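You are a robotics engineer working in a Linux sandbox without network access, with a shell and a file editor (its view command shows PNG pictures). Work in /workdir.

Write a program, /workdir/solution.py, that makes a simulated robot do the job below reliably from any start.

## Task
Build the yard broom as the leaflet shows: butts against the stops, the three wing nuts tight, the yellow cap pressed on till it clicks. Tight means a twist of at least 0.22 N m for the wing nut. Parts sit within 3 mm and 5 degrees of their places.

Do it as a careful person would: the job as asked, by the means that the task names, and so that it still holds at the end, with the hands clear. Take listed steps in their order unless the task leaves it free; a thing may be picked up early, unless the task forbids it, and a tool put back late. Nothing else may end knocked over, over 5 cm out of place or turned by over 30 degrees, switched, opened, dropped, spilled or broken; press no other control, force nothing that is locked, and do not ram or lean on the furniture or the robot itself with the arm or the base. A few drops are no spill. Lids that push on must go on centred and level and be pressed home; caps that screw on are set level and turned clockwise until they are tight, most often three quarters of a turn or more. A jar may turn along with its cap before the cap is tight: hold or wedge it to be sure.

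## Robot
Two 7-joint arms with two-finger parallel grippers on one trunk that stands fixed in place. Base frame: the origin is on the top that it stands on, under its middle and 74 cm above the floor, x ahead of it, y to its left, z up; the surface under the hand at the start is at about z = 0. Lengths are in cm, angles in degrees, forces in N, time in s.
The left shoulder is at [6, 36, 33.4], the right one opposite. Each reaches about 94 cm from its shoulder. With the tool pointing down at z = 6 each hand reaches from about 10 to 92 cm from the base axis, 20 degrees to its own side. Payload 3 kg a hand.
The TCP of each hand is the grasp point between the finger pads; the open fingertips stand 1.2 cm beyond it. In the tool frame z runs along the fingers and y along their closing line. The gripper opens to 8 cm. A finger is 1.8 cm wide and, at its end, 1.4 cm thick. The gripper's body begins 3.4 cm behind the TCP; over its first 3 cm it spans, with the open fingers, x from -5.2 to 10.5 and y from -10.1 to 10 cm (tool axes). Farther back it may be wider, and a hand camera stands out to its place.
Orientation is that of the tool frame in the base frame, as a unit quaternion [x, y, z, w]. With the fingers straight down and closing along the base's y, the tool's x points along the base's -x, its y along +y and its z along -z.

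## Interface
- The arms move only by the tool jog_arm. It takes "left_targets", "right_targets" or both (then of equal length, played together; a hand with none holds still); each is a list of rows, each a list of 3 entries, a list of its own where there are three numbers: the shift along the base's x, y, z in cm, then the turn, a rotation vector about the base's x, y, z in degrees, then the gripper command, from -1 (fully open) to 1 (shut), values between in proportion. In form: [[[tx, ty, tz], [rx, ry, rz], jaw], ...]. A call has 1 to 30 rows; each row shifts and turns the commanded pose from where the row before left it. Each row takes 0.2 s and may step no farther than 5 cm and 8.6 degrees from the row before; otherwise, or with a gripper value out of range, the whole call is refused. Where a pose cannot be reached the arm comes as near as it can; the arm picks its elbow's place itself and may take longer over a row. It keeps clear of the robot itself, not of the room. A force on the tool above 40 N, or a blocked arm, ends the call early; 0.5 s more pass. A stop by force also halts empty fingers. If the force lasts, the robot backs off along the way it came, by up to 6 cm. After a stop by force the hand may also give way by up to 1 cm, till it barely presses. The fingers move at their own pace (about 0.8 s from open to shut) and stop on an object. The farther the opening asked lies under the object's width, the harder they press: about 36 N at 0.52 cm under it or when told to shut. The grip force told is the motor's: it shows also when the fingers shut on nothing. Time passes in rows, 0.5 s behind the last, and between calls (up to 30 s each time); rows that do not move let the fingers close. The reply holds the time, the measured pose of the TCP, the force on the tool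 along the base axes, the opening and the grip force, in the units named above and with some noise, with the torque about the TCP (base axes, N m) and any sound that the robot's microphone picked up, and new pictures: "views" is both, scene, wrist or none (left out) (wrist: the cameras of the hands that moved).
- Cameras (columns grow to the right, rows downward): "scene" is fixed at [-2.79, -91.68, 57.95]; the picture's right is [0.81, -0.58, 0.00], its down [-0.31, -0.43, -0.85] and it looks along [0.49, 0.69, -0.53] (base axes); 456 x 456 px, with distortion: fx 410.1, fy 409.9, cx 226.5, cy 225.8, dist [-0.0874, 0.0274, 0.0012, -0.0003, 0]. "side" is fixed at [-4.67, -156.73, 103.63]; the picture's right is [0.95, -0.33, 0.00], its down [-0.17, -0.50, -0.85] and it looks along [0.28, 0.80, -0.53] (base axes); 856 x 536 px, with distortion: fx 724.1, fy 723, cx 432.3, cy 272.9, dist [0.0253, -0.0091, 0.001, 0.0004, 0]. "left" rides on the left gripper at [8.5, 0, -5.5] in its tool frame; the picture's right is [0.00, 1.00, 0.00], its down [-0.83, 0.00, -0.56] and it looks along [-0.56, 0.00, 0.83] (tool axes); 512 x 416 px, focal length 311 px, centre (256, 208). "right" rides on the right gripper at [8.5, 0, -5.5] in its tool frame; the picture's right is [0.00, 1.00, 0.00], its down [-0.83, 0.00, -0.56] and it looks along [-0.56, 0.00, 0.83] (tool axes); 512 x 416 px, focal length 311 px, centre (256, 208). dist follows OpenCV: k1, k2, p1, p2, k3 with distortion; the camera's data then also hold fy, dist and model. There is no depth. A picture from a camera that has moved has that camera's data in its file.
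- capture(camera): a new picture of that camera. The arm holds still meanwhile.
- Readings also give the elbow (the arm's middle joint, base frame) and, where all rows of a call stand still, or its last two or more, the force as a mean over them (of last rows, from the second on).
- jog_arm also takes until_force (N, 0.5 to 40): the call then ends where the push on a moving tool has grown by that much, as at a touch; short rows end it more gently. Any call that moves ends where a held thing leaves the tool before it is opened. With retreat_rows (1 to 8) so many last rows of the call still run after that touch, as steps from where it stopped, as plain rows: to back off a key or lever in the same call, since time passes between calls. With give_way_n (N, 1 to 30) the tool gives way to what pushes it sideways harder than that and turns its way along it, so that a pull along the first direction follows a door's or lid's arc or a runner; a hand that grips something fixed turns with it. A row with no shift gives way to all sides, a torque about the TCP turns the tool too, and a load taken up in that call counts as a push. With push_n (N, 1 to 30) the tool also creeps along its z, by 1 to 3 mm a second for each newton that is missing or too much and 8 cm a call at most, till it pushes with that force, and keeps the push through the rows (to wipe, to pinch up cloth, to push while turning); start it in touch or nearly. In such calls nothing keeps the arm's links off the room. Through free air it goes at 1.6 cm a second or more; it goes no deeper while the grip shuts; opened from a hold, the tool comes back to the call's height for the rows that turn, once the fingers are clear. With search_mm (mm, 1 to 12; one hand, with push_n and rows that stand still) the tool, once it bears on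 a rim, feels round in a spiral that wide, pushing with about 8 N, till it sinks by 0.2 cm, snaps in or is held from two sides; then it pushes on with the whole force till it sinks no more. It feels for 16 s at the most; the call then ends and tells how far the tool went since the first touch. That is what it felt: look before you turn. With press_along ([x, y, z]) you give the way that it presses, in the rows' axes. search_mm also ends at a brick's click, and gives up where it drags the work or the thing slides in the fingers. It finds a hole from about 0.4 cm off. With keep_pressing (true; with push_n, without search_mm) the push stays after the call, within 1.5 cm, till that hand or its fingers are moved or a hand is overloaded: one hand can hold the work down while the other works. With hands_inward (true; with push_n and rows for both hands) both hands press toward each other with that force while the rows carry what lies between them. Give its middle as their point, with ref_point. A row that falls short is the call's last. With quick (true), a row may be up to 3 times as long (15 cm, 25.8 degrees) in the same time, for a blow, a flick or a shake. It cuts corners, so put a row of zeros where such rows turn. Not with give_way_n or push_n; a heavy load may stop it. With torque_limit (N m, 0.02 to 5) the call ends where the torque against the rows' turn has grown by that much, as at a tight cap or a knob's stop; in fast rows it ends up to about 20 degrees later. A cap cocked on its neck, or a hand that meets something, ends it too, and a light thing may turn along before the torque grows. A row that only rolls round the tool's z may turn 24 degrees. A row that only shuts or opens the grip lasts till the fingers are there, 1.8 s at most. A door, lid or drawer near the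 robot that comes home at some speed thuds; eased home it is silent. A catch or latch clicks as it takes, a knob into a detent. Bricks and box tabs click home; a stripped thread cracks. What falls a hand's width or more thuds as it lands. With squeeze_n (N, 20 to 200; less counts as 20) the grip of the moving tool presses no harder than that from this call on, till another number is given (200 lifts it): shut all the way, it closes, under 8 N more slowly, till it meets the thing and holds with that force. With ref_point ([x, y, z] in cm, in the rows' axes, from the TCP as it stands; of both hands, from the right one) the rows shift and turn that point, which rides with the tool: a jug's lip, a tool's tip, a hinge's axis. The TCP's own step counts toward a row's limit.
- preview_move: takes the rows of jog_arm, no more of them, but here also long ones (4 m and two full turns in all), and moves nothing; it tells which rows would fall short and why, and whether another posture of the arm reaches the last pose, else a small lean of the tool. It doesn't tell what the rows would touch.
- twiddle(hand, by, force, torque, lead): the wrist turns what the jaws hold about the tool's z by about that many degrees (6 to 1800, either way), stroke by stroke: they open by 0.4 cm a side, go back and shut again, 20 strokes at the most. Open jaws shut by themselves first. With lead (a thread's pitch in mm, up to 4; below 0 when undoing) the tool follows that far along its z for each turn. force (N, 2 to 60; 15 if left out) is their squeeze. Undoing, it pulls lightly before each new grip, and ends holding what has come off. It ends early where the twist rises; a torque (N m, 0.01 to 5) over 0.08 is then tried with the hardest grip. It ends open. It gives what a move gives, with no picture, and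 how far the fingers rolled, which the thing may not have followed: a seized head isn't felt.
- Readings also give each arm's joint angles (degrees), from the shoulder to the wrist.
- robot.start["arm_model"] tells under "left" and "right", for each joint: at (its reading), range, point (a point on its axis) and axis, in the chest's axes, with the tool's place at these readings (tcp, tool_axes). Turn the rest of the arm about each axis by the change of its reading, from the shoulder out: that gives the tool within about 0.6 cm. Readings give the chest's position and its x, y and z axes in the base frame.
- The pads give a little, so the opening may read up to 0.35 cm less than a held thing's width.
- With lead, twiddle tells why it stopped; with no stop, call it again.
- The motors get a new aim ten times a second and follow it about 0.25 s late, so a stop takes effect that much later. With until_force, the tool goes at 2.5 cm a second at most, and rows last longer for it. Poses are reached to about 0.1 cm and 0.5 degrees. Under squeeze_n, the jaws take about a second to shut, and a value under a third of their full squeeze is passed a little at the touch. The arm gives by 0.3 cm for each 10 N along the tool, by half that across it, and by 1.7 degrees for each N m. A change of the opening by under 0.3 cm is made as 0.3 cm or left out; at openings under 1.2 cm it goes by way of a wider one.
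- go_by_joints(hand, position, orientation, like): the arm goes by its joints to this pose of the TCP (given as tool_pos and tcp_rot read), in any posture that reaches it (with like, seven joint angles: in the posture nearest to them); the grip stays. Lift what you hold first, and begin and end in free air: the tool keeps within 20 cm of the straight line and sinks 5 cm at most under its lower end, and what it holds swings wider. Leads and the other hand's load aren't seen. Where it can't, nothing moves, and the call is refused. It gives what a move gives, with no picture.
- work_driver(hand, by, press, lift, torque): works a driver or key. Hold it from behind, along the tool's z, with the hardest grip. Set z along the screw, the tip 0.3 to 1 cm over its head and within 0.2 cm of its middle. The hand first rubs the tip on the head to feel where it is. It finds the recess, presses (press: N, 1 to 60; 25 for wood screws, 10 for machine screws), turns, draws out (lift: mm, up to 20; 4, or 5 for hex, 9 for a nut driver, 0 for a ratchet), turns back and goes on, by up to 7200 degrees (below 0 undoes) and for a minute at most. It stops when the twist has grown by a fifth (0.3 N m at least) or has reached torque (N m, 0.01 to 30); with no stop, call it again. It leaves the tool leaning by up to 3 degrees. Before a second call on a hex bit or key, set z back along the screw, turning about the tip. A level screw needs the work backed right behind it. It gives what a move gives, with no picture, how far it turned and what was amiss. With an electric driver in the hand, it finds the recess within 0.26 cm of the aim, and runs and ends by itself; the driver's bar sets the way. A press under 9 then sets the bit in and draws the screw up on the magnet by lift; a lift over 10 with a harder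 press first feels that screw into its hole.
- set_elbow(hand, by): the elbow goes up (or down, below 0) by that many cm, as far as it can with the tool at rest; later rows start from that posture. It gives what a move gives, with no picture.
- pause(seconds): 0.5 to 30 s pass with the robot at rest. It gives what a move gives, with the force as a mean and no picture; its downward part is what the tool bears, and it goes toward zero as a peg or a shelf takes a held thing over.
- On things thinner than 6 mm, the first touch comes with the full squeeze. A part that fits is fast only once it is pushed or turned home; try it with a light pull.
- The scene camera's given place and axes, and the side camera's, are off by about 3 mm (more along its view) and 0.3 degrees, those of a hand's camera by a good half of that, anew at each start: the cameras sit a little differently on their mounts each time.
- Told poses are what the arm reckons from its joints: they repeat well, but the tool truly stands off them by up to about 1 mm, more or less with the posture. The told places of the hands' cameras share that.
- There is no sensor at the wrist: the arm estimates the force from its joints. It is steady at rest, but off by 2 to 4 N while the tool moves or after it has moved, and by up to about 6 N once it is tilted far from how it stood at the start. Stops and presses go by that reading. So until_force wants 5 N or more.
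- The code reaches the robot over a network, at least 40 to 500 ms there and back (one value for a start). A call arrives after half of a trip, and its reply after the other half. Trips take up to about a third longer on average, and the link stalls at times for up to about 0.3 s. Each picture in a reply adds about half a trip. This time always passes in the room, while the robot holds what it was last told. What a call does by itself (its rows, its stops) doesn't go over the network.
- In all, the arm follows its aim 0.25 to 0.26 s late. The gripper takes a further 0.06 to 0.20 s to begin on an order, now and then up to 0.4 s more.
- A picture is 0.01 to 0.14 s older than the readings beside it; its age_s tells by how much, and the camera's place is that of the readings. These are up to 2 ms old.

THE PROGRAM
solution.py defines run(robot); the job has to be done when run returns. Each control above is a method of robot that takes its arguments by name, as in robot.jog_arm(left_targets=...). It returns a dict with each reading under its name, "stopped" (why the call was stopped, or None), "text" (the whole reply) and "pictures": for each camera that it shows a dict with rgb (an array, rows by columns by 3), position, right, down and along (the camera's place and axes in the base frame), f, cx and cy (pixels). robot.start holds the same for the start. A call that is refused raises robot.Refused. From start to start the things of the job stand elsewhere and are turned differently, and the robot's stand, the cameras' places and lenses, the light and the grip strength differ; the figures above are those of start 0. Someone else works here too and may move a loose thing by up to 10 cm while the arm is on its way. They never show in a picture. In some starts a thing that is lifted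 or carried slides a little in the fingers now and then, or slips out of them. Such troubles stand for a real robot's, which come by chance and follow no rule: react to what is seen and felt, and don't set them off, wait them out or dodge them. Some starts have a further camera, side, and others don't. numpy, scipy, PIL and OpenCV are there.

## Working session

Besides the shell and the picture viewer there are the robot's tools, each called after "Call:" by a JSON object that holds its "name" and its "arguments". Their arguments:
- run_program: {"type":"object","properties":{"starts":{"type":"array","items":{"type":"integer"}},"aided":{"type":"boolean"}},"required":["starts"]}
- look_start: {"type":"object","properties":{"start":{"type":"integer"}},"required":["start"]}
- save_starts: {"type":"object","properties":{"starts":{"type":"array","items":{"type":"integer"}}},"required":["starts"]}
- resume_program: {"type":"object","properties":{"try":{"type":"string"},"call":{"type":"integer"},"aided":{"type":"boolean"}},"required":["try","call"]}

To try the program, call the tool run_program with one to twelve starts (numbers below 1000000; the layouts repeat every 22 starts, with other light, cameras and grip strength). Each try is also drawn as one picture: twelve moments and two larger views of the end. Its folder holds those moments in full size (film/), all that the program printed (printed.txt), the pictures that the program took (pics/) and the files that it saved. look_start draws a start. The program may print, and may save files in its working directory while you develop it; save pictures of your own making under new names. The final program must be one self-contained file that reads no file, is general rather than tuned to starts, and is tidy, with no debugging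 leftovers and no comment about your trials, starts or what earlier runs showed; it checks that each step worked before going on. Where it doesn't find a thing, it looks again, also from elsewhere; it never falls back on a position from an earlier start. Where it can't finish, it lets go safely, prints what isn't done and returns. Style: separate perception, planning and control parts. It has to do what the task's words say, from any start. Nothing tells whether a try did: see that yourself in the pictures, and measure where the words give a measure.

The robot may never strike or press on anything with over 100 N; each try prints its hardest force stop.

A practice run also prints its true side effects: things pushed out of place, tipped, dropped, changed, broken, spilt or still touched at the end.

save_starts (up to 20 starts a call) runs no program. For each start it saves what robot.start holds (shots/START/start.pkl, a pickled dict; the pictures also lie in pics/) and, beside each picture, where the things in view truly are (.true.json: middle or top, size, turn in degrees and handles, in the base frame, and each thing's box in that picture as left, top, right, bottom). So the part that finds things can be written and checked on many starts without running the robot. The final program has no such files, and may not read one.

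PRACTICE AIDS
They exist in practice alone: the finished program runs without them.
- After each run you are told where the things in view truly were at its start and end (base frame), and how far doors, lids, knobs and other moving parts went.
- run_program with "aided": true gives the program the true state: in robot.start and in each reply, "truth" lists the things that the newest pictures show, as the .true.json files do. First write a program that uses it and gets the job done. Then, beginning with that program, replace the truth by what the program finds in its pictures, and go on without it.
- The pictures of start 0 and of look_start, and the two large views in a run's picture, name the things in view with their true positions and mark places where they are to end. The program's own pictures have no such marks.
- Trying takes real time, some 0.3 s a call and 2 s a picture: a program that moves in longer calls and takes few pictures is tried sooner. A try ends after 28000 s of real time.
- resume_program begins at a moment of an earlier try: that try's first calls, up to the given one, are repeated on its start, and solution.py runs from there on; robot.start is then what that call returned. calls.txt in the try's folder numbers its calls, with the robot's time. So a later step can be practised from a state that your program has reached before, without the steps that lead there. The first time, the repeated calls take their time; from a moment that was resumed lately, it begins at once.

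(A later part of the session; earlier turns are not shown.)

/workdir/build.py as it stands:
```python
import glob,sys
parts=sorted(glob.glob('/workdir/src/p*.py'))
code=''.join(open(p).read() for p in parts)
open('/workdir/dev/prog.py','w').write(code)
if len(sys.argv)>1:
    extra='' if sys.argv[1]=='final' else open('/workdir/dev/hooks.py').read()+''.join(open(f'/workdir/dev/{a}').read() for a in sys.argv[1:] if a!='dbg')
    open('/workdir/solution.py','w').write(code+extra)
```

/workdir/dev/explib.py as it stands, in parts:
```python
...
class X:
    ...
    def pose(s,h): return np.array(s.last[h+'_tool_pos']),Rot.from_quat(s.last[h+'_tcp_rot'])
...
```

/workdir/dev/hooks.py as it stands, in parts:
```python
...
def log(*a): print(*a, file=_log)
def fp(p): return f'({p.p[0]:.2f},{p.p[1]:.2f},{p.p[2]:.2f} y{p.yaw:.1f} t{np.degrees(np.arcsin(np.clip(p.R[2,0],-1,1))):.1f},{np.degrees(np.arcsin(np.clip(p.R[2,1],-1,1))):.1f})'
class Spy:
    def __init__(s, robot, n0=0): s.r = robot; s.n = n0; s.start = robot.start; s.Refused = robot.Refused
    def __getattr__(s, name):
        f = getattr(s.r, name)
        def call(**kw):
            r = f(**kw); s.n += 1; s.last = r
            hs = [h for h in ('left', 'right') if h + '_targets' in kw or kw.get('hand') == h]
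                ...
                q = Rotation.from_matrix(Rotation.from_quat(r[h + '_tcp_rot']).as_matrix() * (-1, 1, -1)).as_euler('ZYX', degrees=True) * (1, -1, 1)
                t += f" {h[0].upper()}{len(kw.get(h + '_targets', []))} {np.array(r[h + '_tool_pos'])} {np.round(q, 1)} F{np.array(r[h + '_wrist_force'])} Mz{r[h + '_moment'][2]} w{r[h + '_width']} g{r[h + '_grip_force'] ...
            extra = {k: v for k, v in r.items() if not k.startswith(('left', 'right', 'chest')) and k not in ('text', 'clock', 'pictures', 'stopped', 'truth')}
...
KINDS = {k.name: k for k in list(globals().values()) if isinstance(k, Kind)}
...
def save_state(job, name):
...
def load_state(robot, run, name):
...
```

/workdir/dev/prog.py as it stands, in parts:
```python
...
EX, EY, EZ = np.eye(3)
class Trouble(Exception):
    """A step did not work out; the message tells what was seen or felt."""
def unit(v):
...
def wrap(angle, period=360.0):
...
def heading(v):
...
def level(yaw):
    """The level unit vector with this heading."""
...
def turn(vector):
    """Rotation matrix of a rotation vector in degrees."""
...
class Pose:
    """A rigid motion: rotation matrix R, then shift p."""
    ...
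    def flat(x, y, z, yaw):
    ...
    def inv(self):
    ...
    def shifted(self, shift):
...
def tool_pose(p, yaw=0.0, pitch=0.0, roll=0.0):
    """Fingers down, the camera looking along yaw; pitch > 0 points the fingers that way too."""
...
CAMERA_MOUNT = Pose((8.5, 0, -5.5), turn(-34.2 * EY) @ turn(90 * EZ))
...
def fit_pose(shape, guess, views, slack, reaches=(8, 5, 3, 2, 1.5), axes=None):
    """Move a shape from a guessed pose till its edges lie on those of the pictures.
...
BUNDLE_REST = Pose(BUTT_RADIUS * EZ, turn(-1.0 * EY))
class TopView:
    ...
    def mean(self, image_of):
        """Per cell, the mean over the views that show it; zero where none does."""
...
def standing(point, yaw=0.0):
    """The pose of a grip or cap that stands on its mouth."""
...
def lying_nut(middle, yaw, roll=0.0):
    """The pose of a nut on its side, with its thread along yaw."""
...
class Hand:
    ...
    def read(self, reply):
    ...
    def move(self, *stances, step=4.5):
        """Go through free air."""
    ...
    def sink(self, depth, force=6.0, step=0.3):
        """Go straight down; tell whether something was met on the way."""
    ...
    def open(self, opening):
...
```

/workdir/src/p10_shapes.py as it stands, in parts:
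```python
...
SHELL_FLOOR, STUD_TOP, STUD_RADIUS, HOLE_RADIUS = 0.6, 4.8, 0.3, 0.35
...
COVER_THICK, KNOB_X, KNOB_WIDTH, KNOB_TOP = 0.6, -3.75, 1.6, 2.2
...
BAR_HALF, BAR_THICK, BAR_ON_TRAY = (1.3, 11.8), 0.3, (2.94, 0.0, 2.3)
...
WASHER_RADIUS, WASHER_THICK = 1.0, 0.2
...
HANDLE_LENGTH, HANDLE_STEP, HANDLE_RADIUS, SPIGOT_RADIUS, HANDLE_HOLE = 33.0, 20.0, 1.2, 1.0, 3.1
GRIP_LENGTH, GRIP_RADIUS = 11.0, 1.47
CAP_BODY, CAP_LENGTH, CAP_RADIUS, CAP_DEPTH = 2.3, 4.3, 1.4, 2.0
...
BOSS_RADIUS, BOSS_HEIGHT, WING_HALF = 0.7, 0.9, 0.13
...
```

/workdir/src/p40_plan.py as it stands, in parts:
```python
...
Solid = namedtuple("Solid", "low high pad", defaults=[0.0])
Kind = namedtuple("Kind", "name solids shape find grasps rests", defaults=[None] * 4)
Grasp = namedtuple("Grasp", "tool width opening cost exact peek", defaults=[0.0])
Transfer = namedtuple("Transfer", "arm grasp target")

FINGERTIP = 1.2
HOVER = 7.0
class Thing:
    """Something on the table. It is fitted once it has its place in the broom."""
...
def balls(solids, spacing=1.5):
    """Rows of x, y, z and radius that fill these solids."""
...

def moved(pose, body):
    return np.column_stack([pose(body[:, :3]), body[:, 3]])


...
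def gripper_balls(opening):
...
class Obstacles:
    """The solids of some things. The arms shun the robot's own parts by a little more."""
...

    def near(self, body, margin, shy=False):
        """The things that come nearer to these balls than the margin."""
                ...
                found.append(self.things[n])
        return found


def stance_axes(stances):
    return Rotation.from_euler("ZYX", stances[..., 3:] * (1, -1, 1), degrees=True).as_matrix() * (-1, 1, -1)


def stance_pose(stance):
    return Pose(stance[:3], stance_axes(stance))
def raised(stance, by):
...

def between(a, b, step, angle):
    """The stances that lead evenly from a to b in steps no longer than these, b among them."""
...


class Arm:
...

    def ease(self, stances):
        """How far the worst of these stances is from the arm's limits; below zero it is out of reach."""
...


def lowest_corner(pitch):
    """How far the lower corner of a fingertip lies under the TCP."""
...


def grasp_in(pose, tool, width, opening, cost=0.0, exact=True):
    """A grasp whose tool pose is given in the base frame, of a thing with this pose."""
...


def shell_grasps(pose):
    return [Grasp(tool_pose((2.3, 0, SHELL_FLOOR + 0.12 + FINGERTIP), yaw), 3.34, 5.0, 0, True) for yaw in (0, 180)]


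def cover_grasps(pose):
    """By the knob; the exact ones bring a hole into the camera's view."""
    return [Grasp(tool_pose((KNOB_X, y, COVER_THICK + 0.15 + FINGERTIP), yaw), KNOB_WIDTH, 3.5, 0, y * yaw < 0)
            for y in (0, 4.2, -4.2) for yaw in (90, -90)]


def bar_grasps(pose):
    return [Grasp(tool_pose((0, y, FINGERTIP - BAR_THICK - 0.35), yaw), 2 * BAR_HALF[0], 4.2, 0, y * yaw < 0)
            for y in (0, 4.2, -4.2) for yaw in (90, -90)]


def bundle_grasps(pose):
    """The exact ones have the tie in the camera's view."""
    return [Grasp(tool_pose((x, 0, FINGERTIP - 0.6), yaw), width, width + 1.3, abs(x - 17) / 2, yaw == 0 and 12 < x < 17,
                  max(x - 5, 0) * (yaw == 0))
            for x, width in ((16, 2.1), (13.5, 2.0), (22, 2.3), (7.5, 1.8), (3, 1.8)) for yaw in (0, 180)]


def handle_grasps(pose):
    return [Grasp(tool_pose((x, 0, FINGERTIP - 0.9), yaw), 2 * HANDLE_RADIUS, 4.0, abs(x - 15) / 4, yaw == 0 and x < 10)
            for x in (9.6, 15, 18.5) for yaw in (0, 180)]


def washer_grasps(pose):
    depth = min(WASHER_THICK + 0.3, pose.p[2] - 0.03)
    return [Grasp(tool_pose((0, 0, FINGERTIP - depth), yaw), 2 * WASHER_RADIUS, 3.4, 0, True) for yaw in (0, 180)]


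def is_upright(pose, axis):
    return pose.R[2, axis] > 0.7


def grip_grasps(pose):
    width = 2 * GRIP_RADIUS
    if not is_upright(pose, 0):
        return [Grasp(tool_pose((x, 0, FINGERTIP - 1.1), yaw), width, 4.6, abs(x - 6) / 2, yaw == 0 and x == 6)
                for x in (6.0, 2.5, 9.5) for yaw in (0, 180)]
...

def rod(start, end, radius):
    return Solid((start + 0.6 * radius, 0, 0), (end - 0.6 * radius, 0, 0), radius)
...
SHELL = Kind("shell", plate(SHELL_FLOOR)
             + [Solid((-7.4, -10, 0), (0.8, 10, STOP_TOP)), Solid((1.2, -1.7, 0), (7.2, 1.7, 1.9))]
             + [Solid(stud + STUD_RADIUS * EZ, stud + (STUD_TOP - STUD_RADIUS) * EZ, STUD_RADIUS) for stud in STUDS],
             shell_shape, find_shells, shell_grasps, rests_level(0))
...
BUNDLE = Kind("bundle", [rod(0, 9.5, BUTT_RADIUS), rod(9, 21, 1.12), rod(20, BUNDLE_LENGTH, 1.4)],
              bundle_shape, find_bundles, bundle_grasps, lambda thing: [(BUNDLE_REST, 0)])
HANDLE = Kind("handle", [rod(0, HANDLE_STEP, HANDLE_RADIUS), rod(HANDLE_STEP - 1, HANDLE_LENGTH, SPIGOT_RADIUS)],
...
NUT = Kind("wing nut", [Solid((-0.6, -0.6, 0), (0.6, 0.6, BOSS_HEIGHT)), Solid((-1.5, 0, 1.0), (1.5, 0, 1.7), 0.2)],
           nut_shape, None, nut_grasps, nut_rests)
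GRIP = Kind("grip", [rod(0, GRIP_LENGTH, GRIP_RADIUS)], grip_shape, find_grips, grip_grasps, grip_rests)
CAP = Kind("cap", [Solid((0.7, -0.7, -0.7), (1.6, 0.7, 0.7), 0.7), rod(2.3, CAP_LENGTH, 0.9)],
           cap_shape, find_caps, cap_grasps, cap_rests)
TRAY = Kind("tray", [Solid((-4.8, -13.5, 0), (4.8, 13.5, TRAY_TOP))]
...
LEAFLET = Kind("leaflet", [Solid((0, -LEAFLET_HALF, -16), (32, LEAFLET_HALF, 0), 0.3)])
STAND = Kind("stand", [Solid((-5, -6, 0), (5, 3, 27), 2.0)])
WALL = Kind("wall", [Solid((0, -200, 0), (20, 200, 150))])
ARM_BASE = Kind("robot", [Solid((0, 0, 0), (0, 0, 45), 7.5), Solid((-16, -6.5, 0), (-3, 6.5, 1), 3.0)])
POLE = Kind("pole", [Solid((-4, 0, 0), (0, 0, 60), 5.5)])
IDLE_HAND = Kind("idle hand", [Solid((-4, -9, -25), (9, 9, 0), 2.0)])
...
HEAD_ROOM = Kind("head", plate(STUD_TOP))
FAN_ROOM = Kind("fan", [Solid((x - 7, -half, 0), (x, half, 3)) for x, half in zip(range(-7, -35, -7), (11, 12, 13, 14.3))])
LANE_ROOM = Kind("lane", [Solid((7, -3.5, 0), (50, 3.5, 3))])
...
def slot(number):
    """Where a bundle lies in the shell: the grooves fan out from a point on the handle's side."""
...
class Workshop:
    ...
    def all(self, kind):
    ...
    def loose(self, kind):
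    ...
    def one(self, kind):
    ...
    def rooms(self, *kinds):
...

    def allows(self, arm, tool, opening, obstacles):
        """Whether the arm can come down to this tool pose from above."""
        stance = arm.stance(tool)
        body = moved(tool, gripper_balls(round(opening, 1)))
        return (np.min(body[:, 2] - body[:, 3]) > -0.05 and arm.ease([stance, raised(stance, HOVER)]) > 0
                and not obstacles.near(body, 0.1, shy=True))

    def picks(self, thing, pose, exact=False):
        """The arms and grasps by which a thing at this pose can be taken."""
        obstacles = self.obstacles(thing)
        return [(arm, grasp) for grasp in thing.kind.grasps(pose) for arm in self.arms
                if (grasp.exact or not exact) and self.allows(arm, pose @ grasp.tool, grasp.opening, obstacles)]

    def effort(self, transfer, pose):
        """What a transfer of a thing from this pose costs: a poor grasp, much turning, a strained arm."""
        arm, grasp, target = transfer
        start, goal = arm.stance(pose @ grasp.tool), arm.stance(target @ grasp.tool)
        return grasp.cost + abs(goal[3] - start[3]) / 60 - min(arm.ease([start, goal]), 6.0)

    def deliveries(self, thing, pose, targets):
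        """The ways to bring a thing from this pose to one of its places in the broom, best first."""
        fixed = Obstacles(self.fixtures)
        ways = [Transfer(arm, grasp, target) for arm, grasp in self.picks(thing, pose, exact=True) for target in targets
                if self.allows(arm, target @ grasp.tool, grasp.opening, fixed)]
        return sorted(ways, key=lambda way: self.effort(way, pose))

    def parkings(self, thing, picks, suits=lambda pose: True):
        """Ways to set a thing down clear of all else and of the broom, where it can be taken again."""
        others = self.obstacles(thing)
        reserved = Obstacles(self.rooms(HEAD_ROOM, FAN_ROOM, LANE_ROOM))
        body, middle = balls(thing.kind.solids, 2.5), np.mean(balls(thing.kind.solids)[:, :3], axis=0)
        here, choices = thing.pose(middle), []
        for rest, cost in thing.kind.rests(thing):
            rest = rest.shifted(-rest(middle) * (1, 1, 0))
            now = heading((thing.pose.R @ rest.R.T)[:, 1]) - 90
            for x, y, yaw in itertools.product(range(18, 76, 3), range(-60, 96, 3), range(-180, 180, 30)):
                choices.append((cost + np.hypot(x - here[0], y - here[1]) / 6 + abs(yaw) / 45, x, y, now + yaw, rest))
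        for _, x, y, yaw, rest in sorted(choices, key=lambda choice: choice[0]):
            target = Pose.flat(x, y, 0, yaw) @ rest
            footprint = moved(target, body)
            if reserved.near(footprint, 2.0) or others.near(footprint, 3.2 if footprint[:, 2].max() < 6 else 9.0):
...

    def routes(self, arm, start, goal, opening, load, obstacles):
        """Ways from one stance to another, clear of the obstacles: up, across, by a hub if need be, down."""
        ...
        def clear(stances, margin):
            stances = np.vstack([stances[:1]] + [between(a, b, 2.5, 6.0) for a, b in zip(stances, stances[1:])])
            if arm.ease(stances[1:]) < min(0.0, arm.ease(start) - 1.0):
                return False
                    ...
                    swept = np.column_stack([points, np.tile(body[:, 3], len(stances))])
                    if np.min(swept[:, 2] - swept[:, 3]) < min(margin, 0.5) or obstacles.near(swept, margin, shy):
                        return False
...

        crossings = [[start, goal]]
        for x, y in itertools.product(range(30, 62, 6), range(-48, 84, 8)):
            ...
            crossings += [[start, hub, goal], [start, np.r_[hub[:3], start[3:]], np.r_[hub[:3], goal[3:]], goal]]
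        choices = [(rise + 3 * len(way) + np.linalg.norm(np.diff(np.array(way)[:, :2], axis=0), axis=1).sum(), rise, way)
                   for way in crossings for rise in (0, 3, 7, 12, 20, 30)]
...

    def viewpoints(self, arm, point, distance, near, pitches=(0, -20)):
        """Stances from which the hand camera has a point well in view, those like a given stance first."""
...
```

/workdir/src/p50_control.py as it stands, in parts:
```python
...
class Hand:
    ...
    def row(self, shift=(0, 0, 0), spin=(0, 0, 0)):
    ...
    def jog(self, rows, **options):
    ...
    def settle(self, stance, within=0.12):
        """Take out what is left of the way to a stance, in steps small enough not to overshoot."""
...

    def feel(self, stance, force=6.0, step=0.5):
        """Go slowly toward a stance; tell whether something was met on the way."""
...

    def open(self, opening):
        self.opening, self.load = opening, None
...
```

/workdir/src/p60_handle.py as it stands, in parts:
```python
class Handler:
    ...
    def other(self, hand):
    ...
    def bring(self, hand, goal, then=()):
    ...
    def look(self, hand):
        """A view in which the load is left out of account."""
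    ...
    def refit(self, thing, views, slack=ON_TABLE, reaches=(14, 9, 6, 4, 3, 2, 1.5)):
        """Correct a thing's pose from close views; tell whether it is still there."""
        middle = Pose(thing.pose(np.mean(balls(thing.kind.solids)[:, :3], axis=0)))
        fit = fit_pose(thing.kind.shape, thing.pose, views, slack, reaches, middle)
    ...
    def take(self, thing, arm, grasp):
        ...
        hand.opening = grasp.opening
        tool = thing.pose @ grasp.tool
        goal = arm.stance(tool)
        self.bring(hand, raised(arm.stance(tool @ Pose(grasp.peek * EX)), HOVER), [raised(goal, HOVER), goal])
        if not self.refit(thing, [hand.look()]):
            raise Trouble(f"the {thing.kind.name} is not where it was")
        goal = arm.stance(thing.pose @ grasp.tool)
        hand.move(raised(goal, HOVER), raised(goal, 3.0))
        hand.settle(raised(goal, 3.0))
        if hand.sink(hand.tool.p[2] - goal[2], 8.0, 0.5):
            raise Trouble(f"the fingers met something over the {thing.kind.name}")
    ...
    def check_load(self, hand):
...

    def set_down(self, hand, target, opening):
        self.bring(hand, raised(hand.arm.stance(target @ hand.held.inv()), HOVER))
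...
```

View /workdir/tmp/m.png

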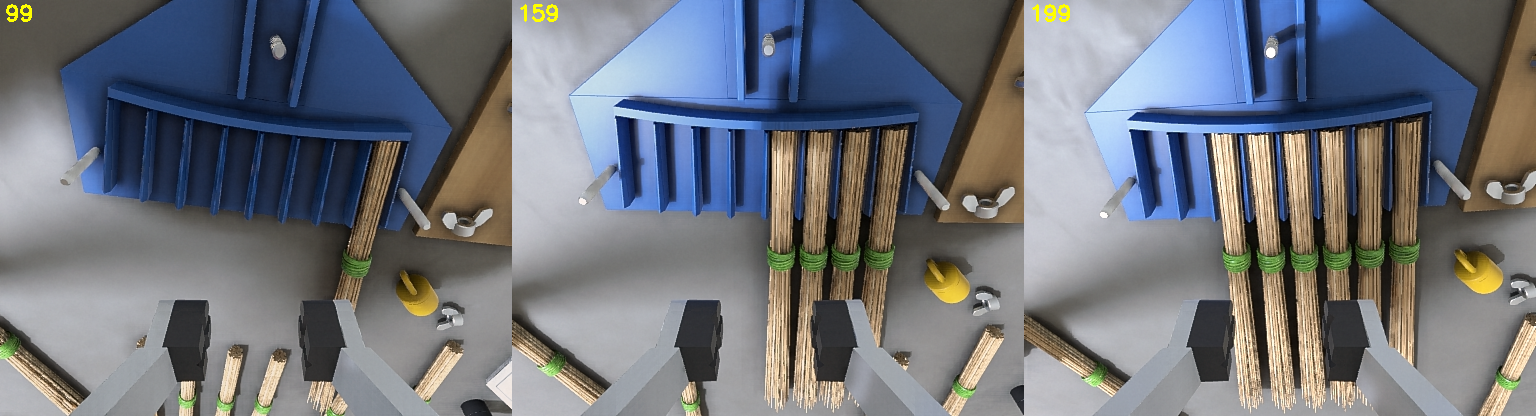

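```bash
cd /workdir && python3 - <<'E'
p='src/p40_plan.py'; s=open(p).read()
s=s.replace('''Kind = namedtuple("Kind", "name solids shape find grasps rests", defaults=[None] * 4)
Grasp = namedtuple("Grasp", "tool width opening cost exact peek", defaults=[0.0])
''','''Kind = namedtuple("Kind", "name solids shape find grasps rest", defaults=[None] * 4)
# A grasp: the tool's pose in the thing's axes, the width between the fingers and their opening
# before. An exact one is fit for assembly. The hand first looks from peek farther on the camera's
# side, and it sets the thing down with the pitch put, which may tip the thing over.
Grasp = namedtuple("Grasp", "tool width opening cost exact peek put", defaults=[0.0, False, 0.0, 0.0])
''')
a=s.index('def grasp_in('); b=s.index('def rod(start')
s=s[:a]+'''def shell_grasps(pose):
    return [Grasp(tool_pose((2.3, 0, SHELL_FLOOR + 0.12 + FINGERTIP), yaw), 3.34, 5.0, 0, True) for yaw in (0, 180)]


def cover_grasps(pose):
    """By the knob; the exact ones bring a hole into the camera's view."""
    return [Grasp(tool_pose((KNOB_X, y, COVER_THICK + 0.15 + FINGERTIP), yaw), KNOB_WIDTH, 3.5, 0, y * yaw < 0, 2.0)
            for y in (0, 4.2, -4.2) for yaw in (90, -90)]


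def bar_grasps(pose):
    depth = min(BAR_THICK + 0.1, pose.p[2] - 0.03)
    return [Grasp(tool_pose((0, y, FINGERTIP - depth), yaw), 2 * BAR_HALF[0], 4.2, 0, y * yaw < 0, 2.0)
            for y in (0, 4.2, -4.2) for yaw in (90, -90)]


def bundle_grasps(pose):
    """The exact ones have the tie in the camera's view."""
    return [Grasp(tool_pose((x, 0, FINGERTIP - 0.6), yaw), width, width + 1.3, abs(x - 17) / 2, yaw == 0 and 12 < x < 17,
                  max(x - 5, 0) * (yaw == 0 and x < 17))
            for x, width in ((16, 2.1), (13.5, 2.0), (22, 2.3), (28, 2.6), (7.5, 1.8), (3, 1.8)) for yaw in (0, 180)]


def handle_grasps(pose):
    return [Grasp(tool_pose((x, 0, FINGERTIP - 0.9), yaw), 2 * radius, 4.0, abs(x - 15) / 4, yaw == 0 and x < 10, 3.0)
            for x, radius in ((9.6, HANDLE_RADIUS), (16, HANDLE_RADIUS), (23, SPIGOT_RADIUS)) for yaw in (0, 180)]


def washer_grasps(pose):
    depth = min(WASHER_THICK + 0.1, pose.p[2] - 0.03)
    return [Grasp(tool_pose((0, 0, FINGERTIP - depth), yaw), 2 * WASHER_RADIUS, 3.4, 0, True) for yaw in (0, 180)]


def is_upright(pose, axis):
    return pose.R[2, axis] > 0.7


def grip_grasps(pose):
    """A standing grip is laid on its side where that can be done."""
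    width = 2 * GRIP_RADIUS
    if not is_upright(pose, 0):
        return [Grasp(tool_pose((x, 0, FINGERTIP - 1.1), yaw), width, 4.6, abs(x - 6) / 2, yaw == 0 and x == 6)
                for x in (6.0, 2.5, 9.5) for yaw in (0, 180)]
    return [Grasp(pose.inv() @ tool_pose(pose(x * EX), yaw, pitch), width, 5.0, cost, put=put)
            for x, pitch, put, cost in ((9.0, 50, -40, 0), (9.0, -60, 30, 1), (9.6, 0, 0, 30)) for yaw in range(0, 360, 30)]


def cap_grasps(pose):
    width = 2 * CAP_RADIUS
    if not is_upright(pose, 0):
        return [Grasp(tool_pose((1.3, 0, FINGERTIP - 1.05), yaw), width, 4.2, 0, yaw == 0) for yaw in (0, 180)]
    return [Grasp(pose.inv() @ tool_pose(pose.p + (lowest_corner(pitch) + 0.2) * EZ, yaw, pitch), width, 4.2, cost, put=put)
            for pitch, put, cost in ((-45, 28, 0), (28, -45, 0), (0, 0, 30)) for yaw in range(0, 360, 30)]


def nut_grasps(pose):
    """An upright nut is taken by its boss. A lying one is taken by its wing tips and stood up."""
    if is_upright(pose, 2):
        return [Grasp(tool_pose((0, 0, FINGERTIP + 0.15), yaw), 2 * BOSS_RADIUS, 2.8, 0, True) for yaw in (0, 180)]
    thread, floor = heading(pose.R[:, 2]), pose.p[2] - BOSS_RADIUS
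    span, grasps = 3.4 * np.hypot(*pose.R[:2, 0]), []
    for yaw, pitch, put, cost in ((180, 20, -48, 0), (0, -40, 28, 0), (180, 0, 0, 30), (0, 0, 0, 30)):
        tips = pose(1.45 * EZ) * (1, 1, 0) + 0.012 * abs(pitch) * level(thread)
        tool = tool_pose(tips + (floor + 0.08 + lowest_corner(pitch)) * EZ, thread + yaw, pitch)
        grasps.append(Grasp(pose.inv() @ tool, span, 4.6, cost, put=put))
    for yaw in (90, -90):
        tool = tool_pose(pose(0.8 * EZ) * (1, 1, 0) + (floor + 0.1 + FINGERTIP) * EZ, thread + yaw)
        grasps.append(Grasp(pose.inv() @ tool, 1.6, 3.0, 34))
    return grasps


def rests_level(height):
    """A function that tells how a thing comes to rest on the table when let go at a pose."""
    return lambda pose: Pose.flat(*pose.p[:2], height, pose.yaw)


def bundle_rest(pose):
    return rests_level(0.0)(pose) @ BUNDLE_REST


def tube_rest(radius):
    return lambda pose: standing(pose.p * (1, 1, 0)) if is_upright(pose, 0) else rests_level(radius)(pose)


def nut_rest(pose):
    if is_upright(pose, 2):
        return rests_level(0.0)(pose)
    return lying_nut(pose(0.95 * EZ) * (1, 1, 0) + BOSS_RADIUS * EZ, heading(pose.R[:, 2]))


'''+s[b:]
s=s.replace("bundle_grasps, lambda thing: [(BUNDLE_REST, 0)])","bundle_grasps, bundle_rest)").replace("nut_grasps, nut_rests)","nut_grasps, nut_rest)").replace("grip_grasps, grip_rests)","grip_grasps, tube_rest(GRIP_RADIUS))").replace("cap_grasps, cap_rests)","cap_grasps, tube_rest(CAP_RADIUS))")
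s=s.replace('''STAND = Kind("stand", [Solid((-5, -6, 0), (5, 3, 27), 2.0)])
''','''OTHER_WORK = Kind("other work", [Solid((20, -100, 0), (100, 0, 30))])
''')
s=s.replace('''def moved(pose, body):''','''def middle_of(kind):
    return np.mean([np.add(solid.low, solid.high) / 2 for solid in kind.solids], axis=0)


def lowest(body):
    return np.min(body[:, 2] - body[:, 3])


def moved(pose, body):''')
a=s.index('    def allows(self'); b=s.index('    def routes(self')
s=s[:a]+'''    def allows(self, arm, tool, opening, obstacles):
        """Whether the arm can come down to this tool pose from above."""
        if tool.R[2, 2] > -0.3:
            return False
        stance = arm.stance(tool)
        body = moved(tool, gripper_balls(round(opening, 1)))
        return (lowest(body) > -0.05 and arm.ease([stance, raised(stance, HOVER)]) > 0
                and not obstacles.near(body, 0.1, shy=True))

    def picks(self, thing, pose, exact=False, without=None):
        """The arms and grasps by which a thing at this pose can be taken."""
        obstacles = self.obstacles(thing, without)
        return [(arm, grasp) for grasp in thing.kind.grasps(pose) for arm in self.arms
                if (grasp.exact or not exact) and self.allows(arm, pose @ grasp.tool, grasp.opening, obstacles)]

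    def blockers(self, thing):
        """The loose things without which this one could be taken."""
        return [other for other in self.parts if other is not thing and not other.fitted
                and self.picks(thing, thing.pose, without=other)]

    def effort(self, transfer, pose):
        """What a transfer of a thing from this pose costs: a poor grasp, much turning, a strained arm."""
        arm, grasp, target = transfer
        start, goal = arm.stance(pose @ grasp.tool), arm.stance(target @ grasp.tool)
        return grasp.cost + abs(goal[3] - start[3]) / 60 - min(arm.ease([start, goal]), 6.0)

    def deliveries(self, thing, pose, targets):
        """The ways to bring a thing from this pose to one of its places in the broom, best first."""
        fixed = Obstacles(self.fixtures)
        ways = [Transfer(arm, grasp, target) for arm, grasp in self.picks(thing, pose, exact=True) for target in targets
                if self.allows(arm, target @ grasp.tool, grasp.opening, fixed)]
        return sorted(ways, key=lambda way: self.effort(way, pose))

    def parkings(self, thing, suits):
        """Ways to set a thing down clear of all else and of the broom, at a pose that suits, best first."""
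        others = self.obstacles(thing)
        reserved = Obstacles(self.rooms(HEAD_ROOM, FAN_ROOM, LANE_ROOM))
        body, middle = balls(thing.kind.solids, 2.5), middle_of(thing.kind)
        spots = np.array(list(itertools.product(range(20, 75, 3), range(-60, 96, 3), range(-180, 180, 30))), float)
        spots = spots[others.clearances(spots[:, :2]) > 3.0]
        picks = sorted(self.picks(thing, thing.pose), key=lambda pick: self.effort(Transfer(*pick, thing.pose), thing.pose))
        choices = []
        for number, (arm, grasp) in enumerate(picks[:16]):
            start = arm.stance(thing.pose @ grasp.tool)
            radii = np.linalg.norm(spots[:, :2] - arm.shoulder[:2], axis=1)
            costs = (grasp.cost + number / 4 + np.linalg.norm(spots[:, :2] - thing.pose(middle)[:2], axis=1) / 8
                     + np.abs(spots[:, 2]) / 60 + np.maximum(np.abs(radii - 52) - 14, 0) / 2)
            choices += [(cost, arm, grasp, x, y, start[3] + yaw) for cost, (x, y, yaw) in zip(costs, spots) if cost < 45]
        for _, arm, grasp, x, y, yaw in sorted(choices, key=lambda choice: choice[0])[:30000]:
            tool = tool_pose((0, 0, 0), yaw, grasp.put)
            target = tool @ grasp.tool.inv()
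            height = 0.08 - min(lowest(moved(target, body)), -lowest_corner(grasp.put))
            target = target.shifted((x, y, height) - target(middle) * (1, 1, 0))
            footprint = moved(target, body)
            if (footprint[:, 0].min() > 12 and not reserved.near(footprint, 2.5)
                    and not others.near(footprint, 3.2 if footprint[:, 2].max() < 6 else 9.0)
                    and self.allows(arm, target @ grasp.tool, grasp.opening, others) and suits(thing.kind.rest(target))):
                yield Transfer(arm, grasp, target)

'''+s[b:]
s=s.replace('''    def near(self, body, margin, shy=False):''','''    def clearances(self, spots):
        """How far each of these spots on the table is from the nearest solid."""
        local = np.einsum("pnj,njk->pnk", np.pad(spots, ((0, 0), (0, 1)))[:, None] - self.centres, self.axes)
        return np.min(np.linalg.norm(np.maximum(np.abs(local) - self.halves, 0), axis=-1) - self.pads, axis=1)

    def near(self, body, margin, shy=False):''')
s=s.replace("if np.min(swept[:, 2] - swept[:, 3]) < min(margin, 0.5)","if lowest(swept) < min(margin, 0.5)")
a=s.index('    def viewpoints(self')
s=s[:a]+'''    def viewpoints(self, arm, eye, near):
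        """Stances that put the hand camera at this place, looking down; those like a given stance first."""
        tools = [tool_pose(eye, near[3] + yaw, -25) @ Pose(-CAMERA_MOUNT.p) for yaw in range(0, 360, 20)]
        stances = [arm.stance(tool) for tool in tools if self.allows(arm, tool, 8.0, self.obstacles())]
        return sorted(stances, key=lambda s: abs(s[3] - near[3]) / 30 - min(arm.ease(s), 4.0))
'''
open(p,'w').write(s)

p='src/p60_handle.py'; s=open(p).read()
s=s.replace("middle = Pose(thing.pose(np.mean(balls(thing.kind.solids)[:, :3], axis=0)))","middle = Pose(thing.pose(middle_of(thing.kind)))")
a=s.index('    def set_down')
s=s[:a]+'''    def look_down(self, point, height, hand=None):
        """A view from straight over a point, by this hand or else by the one that gets there more easily."""
        eye = np.r_[point[:2], height]
        for hand in [hand] if hand else sorted(self.hands, key=lambda h: abs(np.linalg.norm(eye - h.arm.shoulder) - 48)):
            for stance in self.shop.viewpoints(hand.arm, eye, hand.stance)[:3]:
                try:
                    self.bring(hand, stance)
                    return self.look(hand)
                except Trouble:
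                    continue
        raise Trouble("no hand can look there")

    def set_down(self, hand, target, opening):
        """Let the load go on the table at this pose, and see where it came to rest."""
        thing, goal = hand.load, hand.arm.stance(target @ hand.held.inv())
        self.bring(hand, raised(goal, HOVER), [goal])
        self.check_load(hand)
        goal = hand.arm.stance(target @ hand.held.inv())
        hand.move(raised(goal, 1.5))
        hand.sink(hand.tool.p[2] - goal[2])
        hand.open(opening)
        thing.pose = thing.kind.rest(thing.pose)
        hand.move(raised(hand.stance, HOVER))
        if not self.refit(thing, [hand.look()]):
            raise Trouble(f"the {thing.kind.name} did not stay where it was put")

    def stow(self, thing, suits=None):
        """Move a thing out of the way, to where it can be taken again or to a pose that suits."""
        suits = suits or (lambda pose: self.shop.picks(thing, pose))
        way = next(self.shop.parkings(thing, suits), None)
        if way is None:
            raise Trouble(f"the {thing.kind.name} cannot be moved")
        log('stow', thing.kind.name, way.arm.side, way.arm.stance(thing.pose @ way.grasp.tool), way.arm.stance(way.target @ way.grasp.tool), fp(way.target))
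        self.set_down(self.take(thing, way.arm, way.grasp), way.target, way.grasp.opening)

    def prepare(self, thing, targets):
        """A way to bring a thing to one of these places; if need be, it or what blocks it is moved first."""
        shop = self.shop
        for _ in range(5):
            ways = shop.deliveries(thing, thing.pose, targets)
            if ways:
                return ways[0]
            if shop.picks(thing, thing.pose):
                self.stow(thing, lambda pose: shop.deliveries(thing, pose, targets))
            elif shop.blockers(thing):
                self.stow(shop.blockers(thing)[0])
            else:
                break
        raise Trouble(f"the {thing.kind.name} cannot be taken")
'''
open(p,'w').write(s)
E
cat > dev/e2.py <<'E'
def lay(job,b,k,gap=0.1):
    w=job.shop; sh=w.one(SHELL)
    way=job.prepare(b,[sh.pose@slot(k).shifted(1.8*EZ)]); hand=job.take(b,way.arm,way.grasp)
    def at(g): return hand.arm.stance(sh.pose@slot(k)@Pose((g,0,0.95),turn(-3*EY))@hand.held.inv())
    job.bring(hand,raised(at(0.8),5))
    job.check_load(hand)
    hand.move(raised(at(0.8),1.5))
    log('touch',hand.sink(hand.tool.p[2]-at(0.8)[2],6,0.5))
    hand.move(at(0.35)); hand.move(at(gap)); log('goal',at(gap))
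    hand.open(hand.width+0.9); b.pose=sh.pose@slot(k); b.fitted=True; b.k=k
    hand.move(raised(hand.stance,5))
    v=job.look_down(sh.pose((-2.5,0,0)),22,hand); job.refit(sh,[v])
    for x in w.all(BUNDLE):
        if x.fitted:
            x.pose=sh.pose@slot(x.k); f=fit_pose(bundle_shape,x.pose,[v],(0.5,0.3,0.05,0,0.2,1),(9,6,4,3,2,1.5))
            log('SEAT',x.k,fp((sh.pose@slot(x.k)).inv()@f.pose),round(f.share,2))
def run(robot):
    KINDS['stand']=OTHER_WORK
    job=load_state(robot,'012_start2','b2'); w=job.shop
    w.one(OTHER_WORK).pose=Pose((0,-42,0)); w.site=w.one(SHELL).pose
    try:
        w.parts.append(Thing(NUT,lying_nut((53.5,5.5,0.7),160)))
        job.stow(w.one(GRIP)); save_state(job,'grip')
        B=sorted(w.loose(BUNDLE),key=lambda b:b.pose.p[0])
        for i,k in ((1,1),(0,0)):
            lay(job,B[i],k)
            save_state(job,f'b{k}')
    except Exception: traceback.print_exc(file=_log); traceback.print_exc()
E
python3 build.py e2.py
```

```text
(no output)
```

Call:
{"name": "resume_program", "arguments": {"try": "012_start2", "call": 199}}

```text
start 2: the program ran to its end; ended at 269 s after 4 calls; force stops 0; side effects: none; picture: runs/013_start2/film.png
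truly, at the start (base frame, cm): grooved broom shell middle [31.6, 27.9, 2.4], turned -100.0 degrees; broom bundle middle [15.1, -12.5, 1.2], turned -68.0 degrees; broom bundle middle [26.8, -21.0, 1.2], turned -90.0 degrees; broom bundle middle [31.6, -21.0, 1.2], turned -90.0 degrees; broom bundle middle [36.4, -21.0, 1.2], turned -90.0 degrees; broom bundle middle [41.2, -21.0, 1.2], turned -90.0 degrees; broom bundle middle [46.0, -21.0, 1.2], turned -90.0 degrees; broom bundle middle [50.7, -21.6, 1.2], turned -91.0 degrees; broom bundle middle [60.5, -16.3, 1.2], turned -85.0 degrees; broom handle middle [28.5, 13.3, 1.2], turned 179.0 degrees; handle grip middle [69.3, -12.2, 5.5], turned 17.0 degrees; clamp bar middle [55.8, 28.2, 2.2], turned 2.0 degrees; broom head cover middle [62.8, 56.3, 1.1], turned 98.0 degrees; washer middle [49.8, 39.6, 1.8], turned 92.0 degrees; washer middle [50.0, 34.6, 1.8], turned 92.0 degrees; washer middle [50.1, 29.6, 1.8], turned 92.0 degrees
truly, at the end (base frame, cm): grooved broom shell middle [35.1, 22.4, 2.4], turned 90.0 degrees; broom bundle middle [15.1, -12.5, 1.2], turned -68.0 degrees; broom bundle middle [33.9, 4.5, 1.5], turned -94.0 degrees; broom bundle middle [36.8, 4.4, 1.5], turned -89.0 degrees; broom bundle middle [39.7, 4.5, 1.5], turned -85.0 degrees; broom bundle middle [42.5, 4.6, 1.5], turned -83.0 degrees; broom bundle middle [45.4, 4.9, 1.5], turned -79.0 degrees; broom bundle middle [30.8, 4.7, 1.5], turned -99.0 degrees; broom bundle middle [60.5, -16.3, 1.2], turned -85.0 degrees; broom handle middle [23.7, 56.9, 1.2], turned -150.0 degrees; handle grip middle [69.3, -12.2, 5.5], turned 17.0 degrees; clamp bar middle [55.8, 28.2, 2.2], turned 2.0 degrees; broom head cover middle [62.8,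 56.3, 1.1], turned 98.0 degrees; washer middle [49.8, 39.6, 1.8], turned 92.0 degrees; washer middle [50.0, 34.6, 1.8], turned 92.0 degrees; washer middle [50.1, 29.6, 1.8], turned 92.0 degrees
Traceback (most recent call last):
  File "solution.py", line 1541, in run
    job.stow(w.one(GRIP)); save_state(job,'grip')
    ~~~~~~~~^^^^^^^^^^^^^
  File "solution.py", line 1443, in stow
    self.set_down(self.take(thing, way.arm, way.grasp), way.target, way.grasp.opening)
                  ~~~~~~~~~^^^^^^^^^^^^^^^^^^^^^^^^^^^
  File "solution.py", line 1375, in take
    self.bring(hand, raised(arm.stance(tool @ Pose(grasp.peek * EX)), HOVER), [raised(goal, HOVER), goal])
    ~~~~~~~~~~^^^^^^^^^^^^^^^^^^^^^^^^^^^^^^^^^^^^^^^^^^^^^^^^^^^^^^^^^^^^^^^^^^^^^^^^^^^^^^^^^^^^^^^^^^^^
  File "solution.py", line 1352, in bring
    self.travel(hand, goal, then)
    ~~~~~~~~~~~^^^^^^^^^^^^^^^^^^
  File "solution.py", line 1341, in travel
    hand.move(*route, step=3.5 if hand.load else 4.8)
    ~~~~~~~~~^^^^^^^^^^^^^^^^^^^^^^^^^^^^^^^^^^^^^^^^
  File "solution.py", line 1252, in move
    raise Trouble(f"the {self.side} arm was held up: {self.stopped or 'out of reach'}")
<run_path>.Trouble: the right arm was held up: stopped in row 27 (right hand): the arm was blocked (forearm on something outside); the commanded pose is now the measured one
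```

```bash
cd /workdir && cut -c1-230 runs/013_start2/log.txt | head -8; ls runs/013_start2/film
```

```text
stow grip right [ 69.33 -12.35   9.   120.    50.     0.  ] [ 68.   -17.5    1.58  90.   -40.    -0.  ] (68.00,-26.50,1.58 y90.0 t0.0,-60.0)
  #201 262.4 L19 [30.31 56.57 42.05] [40.1 -0.   0. ] F[-1.3 -1.6 -1. ] Mz-0.05 w2.89 g0.1   
  #203 269.3 R28 [ 69.15 -12.61  23.17] [117.1  48.7  -0.1] F[ 0.7 -2.   0. ] Mz-0.06 w5.0 g0.0  stopped in row 27 (right hand): the arm was blocked (forearm on something outside); the commanded pose is now the measured one {'the 
Traceback (most recent call last):
  File "solution.py", line 1541, in run
    job.stow(w.one(GRIP)); save_state(job,'grip')
    ~~~~~~~~^^^^^^^^^^^^^
  File "solution.py", line 1443, in stow
00_118s.png
01_129s.png
02_144s.png
03_151s.png
04_161s.png
05_180s.png
06_191s.png
07_213s.png
08_226s.png
09_238s.png
10_269s.png
11_269s.png
```

View /workdir/runs/013_start2/film.png

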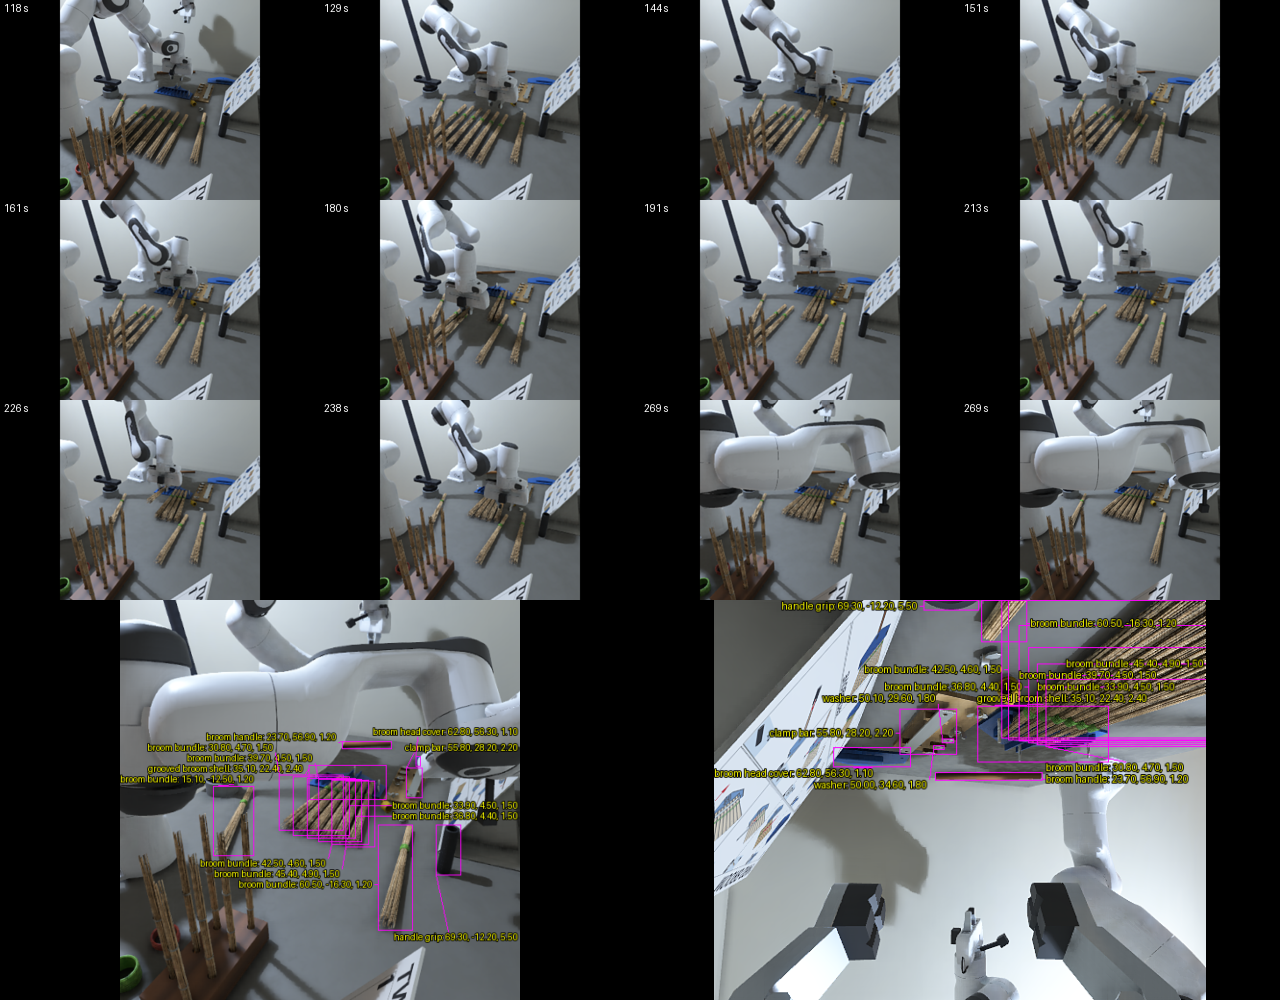

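```bash
cd /workdir
python3 - <<'E'
p='src/p40_plan.py'; s=open(p).read()
a=s.index('    def ease(self'); b=s.index('def lowest_corner')
s=s[:a]+'''    def posture(self, stances):
        """Per stance: the tool's axes, the level way outward, the way from wrist to hand, the wrist, the forearm's slope."""
        stances = np.atleast_2d(stances)
        axes = stance_axes(stances)
        along = axes[:, :, 2]
        hub = stances[:, :3] - self.HAND * along - self.shoulder
        outward = unit(hub * (1, 1, 0))
        offset = unit(outward - np.sum(outward * along, 1, keepdims=True) * along)
        wrist = hub - self.WRIST * offset
        stretch = np.linalg.norm(wrist, axis=1)
        bend = np.arccos(np.clip((self.FORE ** 2 + stretch ** 2 - self.UPPER ** 2) / (2 * self.FORE * stretch), -1, 1))
        return axes, outward, offset, wrist, np.arcsin(wrist[:, 2] / stretch) - bend

    def ease(self, stances):
        """How far the worst of these stances is from the arm's limits; below zero it is out of reach.

        A tool that leans sideways counts as a limit, for it makes the elbow swing out.
        """
        axes, outward, offset, wrist, slope = self.posture(stances)
        along, stretch = axes[:, :, 2], np.linalg.norm(wrist, axis=1)
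        flex = np.degrees(slope - np.arctan2(np.sum(outward * along, 1), -along[:, 2])) + 77.9
        aside = np.degrees(np.arcsin(np.abs(np.sum(np.cross(outward, EZ) * along, 1))))
        roll = np.degrees(np.arctan2(np.sum(offset * axes[:, :, 1], 1), -np.sum(offset * axes[:, :, 0], 1)))
        return np.min([stretch - self.least_stretch, 69.5 - stretch, np.sum(wrist * outward, 1) - 11.0,
                       (flex + 22.0 - 1.5 * aside) / 2, (21.5 - aside) / 3,
                       (self.half_roll - 6.0 - 0.6 * aside - np.abs(wrap(-roll - self.mid_roll))) / 4])

    def links(self, stances):
        """Balls that fill the wrist and the forearm at these stances."""
        _, outward, _, wrist, slope = self.posture(stances)
        forearm = np.cos(slope)[:, None] * outward + np.sin(slope)[:, None] * EZ
        centres = np.vstack([self.shoulder + wrist - back * forearm for back in (0, 10, 20, 30, self.FORE)])
        return np.column_stack([centres, np.full(len(centres), 8.0)])


'''+s[b:]
s=s.replace('''        stance = arm.stance(tool)
        body = moved(tool, gripper_balls(round(opening, 1)))
        return (lowest(body) > -0.05 and arm.ease([stance, raised(stance, HOVER)]) > 0
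                and not obstacles.near(body, 0.1, shy=True))
''','''        stance = arm.stance(tool)
        body = moved(tool, gripper_balls(round(opening, 1)))
        return (lowest(body) > -0.05 and arm.ease([stance, raised(stance, HOVER), backed(stance, HOVER)]) > 0
                and not obstacles.near(body, 0.1, shy=True) and not obstacles.meet_arm(arm, stance))
''')
s=s.replace('''def between(a, b''','''def backed(stance, by, aside=0.0):
    """The stance drawn back along the tool, and shifted toward the camera's side."""
    return stance + np.r_[stance_axes(stance) @ (aside, 0, -by), 0, 0, 0]


def between(a, b''')
s=s.replace('''        return found


def stance_axes''','''        return found

    def meet_arm(self, arm, stances):
        """Whether an arm's links touch anything but the robot, which keeps clear of itself."""
        return any(thing.kind not in (ARM_BASE, POLE, IDLE_HAND) for thing in self.near(arm.links(stances), 0.0))


def stance_axes''')
s=s.replace('''            if arm.ease(stances[1:]) < min(0.0, arm.ease(start) - 1.0):''','''            if arm.ease(stances[1:]) < min(0.0, arm.ease(start) - 1.0) or obstacles.meet_arm(arm, stances[1:]):''')
a=s.index('        crossings = [[start, goal]]'); b=s.index('        choices = [(rise + 3')
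s=s[:a]+'''        first, last = (end * (1, 1, 1, 1, 0, 0) for end in (start, goal))
        crossings = [[start, goal], [start, first, last, goal]]
        for x, y in itertools.product(range(30, 62, 6), range(-48, 84, 8)):
            turns = [np.array([x, y, 0, yaw, 0, 0]) for yaw in (start[3], (start[3] + goal[3]) / 2, goal[3])]
            crossings += [[start, turns[1], goal], [start, *turns[::2], goal], [start, first, *turns[::2], last, goal]]
'''+s[b:]
s=s.replace("near[3] + yaw, -25) @ Pose(-CAMERA_MOUNT.p)","near[3] + yaw, -20) @ Pose(-CAMERA_MOUNT.p)")
s=s.replace("for x, pitch, put, cost in ((9.0, 50, -40, 0), (9.0, -60, 30, 1), (9.6, 0, 0, 30)) for yaw in range(0, 360, 30)]","for x, pitch, put, cost in ((9.0, 50, -40, 0), (9.0, -60, 30, 1), (9.6, 0, 0, 30)) for yaw in range(0, 360, 15)]")
s=s.replace("for pitch, put, cost in ((-45, 28, 0), (28, -45, 0), (0, 0, 30)) for yaw in range(0, 360, 30)]","for pitch, put, cost in ((-45, 28, 0), (28, -45, 0), (0, 0, 30)) for yaw in range(0, 360, 15)]")
s=s.replace("range(-60, 96, 3), range(-180, 180, 30))), float)","range(-60, 96, 3), range(-180, 180, 20))), float)")
open(p,'w').write(s)
p='src/p50_control.py'; s=open(p).read()
a=s.index('    def feel(self'); b=s.index('    def open(self')
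s=s[:a]+'''    def feel(self, shift, force=6.0, step=0.3):
        """Shift the tool slowly; tell whether something was met on the way."""
        count = int(np.clip(np.ceil(np.linalg.norm(shift) / step), 1, 30))
        self.jog([self.row(shift / count)] * count, until_force=force)
        return bool(self.stopped)

    def sink(self, height, force=6.0, step=0.3):
        return self.feel((height - self.tool.p[2]) * EZ, force, step)

'''+s[b:]
open(p,'w').write(s)
p='src/p60_handle.py'; s=open(p).read()
s=s.replace('''        tool = thing.pose @ grasp.tool
        goal = arm.stance(tool)
        self.bring(hand, raised(arm.stance(tool @ Pose(grasp.peek * EX)), HOVER), [raised(goal, HOVER), goal])
''','''        goal = arm.stance(thing.pose @ grasp.tool)
        self.bring(hand, backed(goal, HOVER, grasp.peek), [backed(goal, HOVER), goal])
''')
s=s.replace('''        hand.move(raised(goal, HOVER), raised(goal, 3.0))
        hand.settle(raised(goal, 3.0))
        if hand.sink(hand.tool.p[2] - goal[2], 8.0, 0.5):''','''        hand.move(backed(goal, HOVER), backed(goal, 3.0))
        hand.settle(backed(goal, 3.0))
        along = stance_axes(goal)[:, 2]
        if hand.feel(along * (goal[2] - hand.tool.p[2]) / along[2], 8.0, 0.5):''')
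s=s.replace("hand.sink(hand.tool.p[2] - goal[2])","hand.sink(goal[2])")
s=s.replace("        hand.move(raised(hand.stance, HOVER))\n        if not self.refit","        hand.move(backed(hand.stance, HOVER))\n        if not self.refit")
open(p,'w').write(s)
p='dev/hooks.py'; s=open(p).read()
s=s.replace('''w{r[h + '_width']} g{r[h + '_grip_force']}"''','''w{r[h + '_width']} e{swivel(r, h):.0f}"''')
s=s.replace('class Spy:','''def swivel(r, h):
    sh = np.array([6, 36 if h == 'left' else -36, 33.4]); z = Rotation.from_quat(r[h + '_tcp_rot']).as_matrix()[:, 2]
    hub = np.array(r[h + '_tool_pos']) - 20.7 * z - sh
    return float(np.cross(EZ, unit(hub * (1, 1, 0))) @ (np.array(r[h + '_elbow']) - sh))
class Spy:''')
open(p,'w').write(s)
E
sed -i 's/hand.sink(hand.tool.p\[2\]-at(0.8)\[2\],6,0.5)/hand.sink(at(0.8)[2],6,0.5)/' dev/e2.py; python3 build.py e2.py
```

```text
(no output)
```

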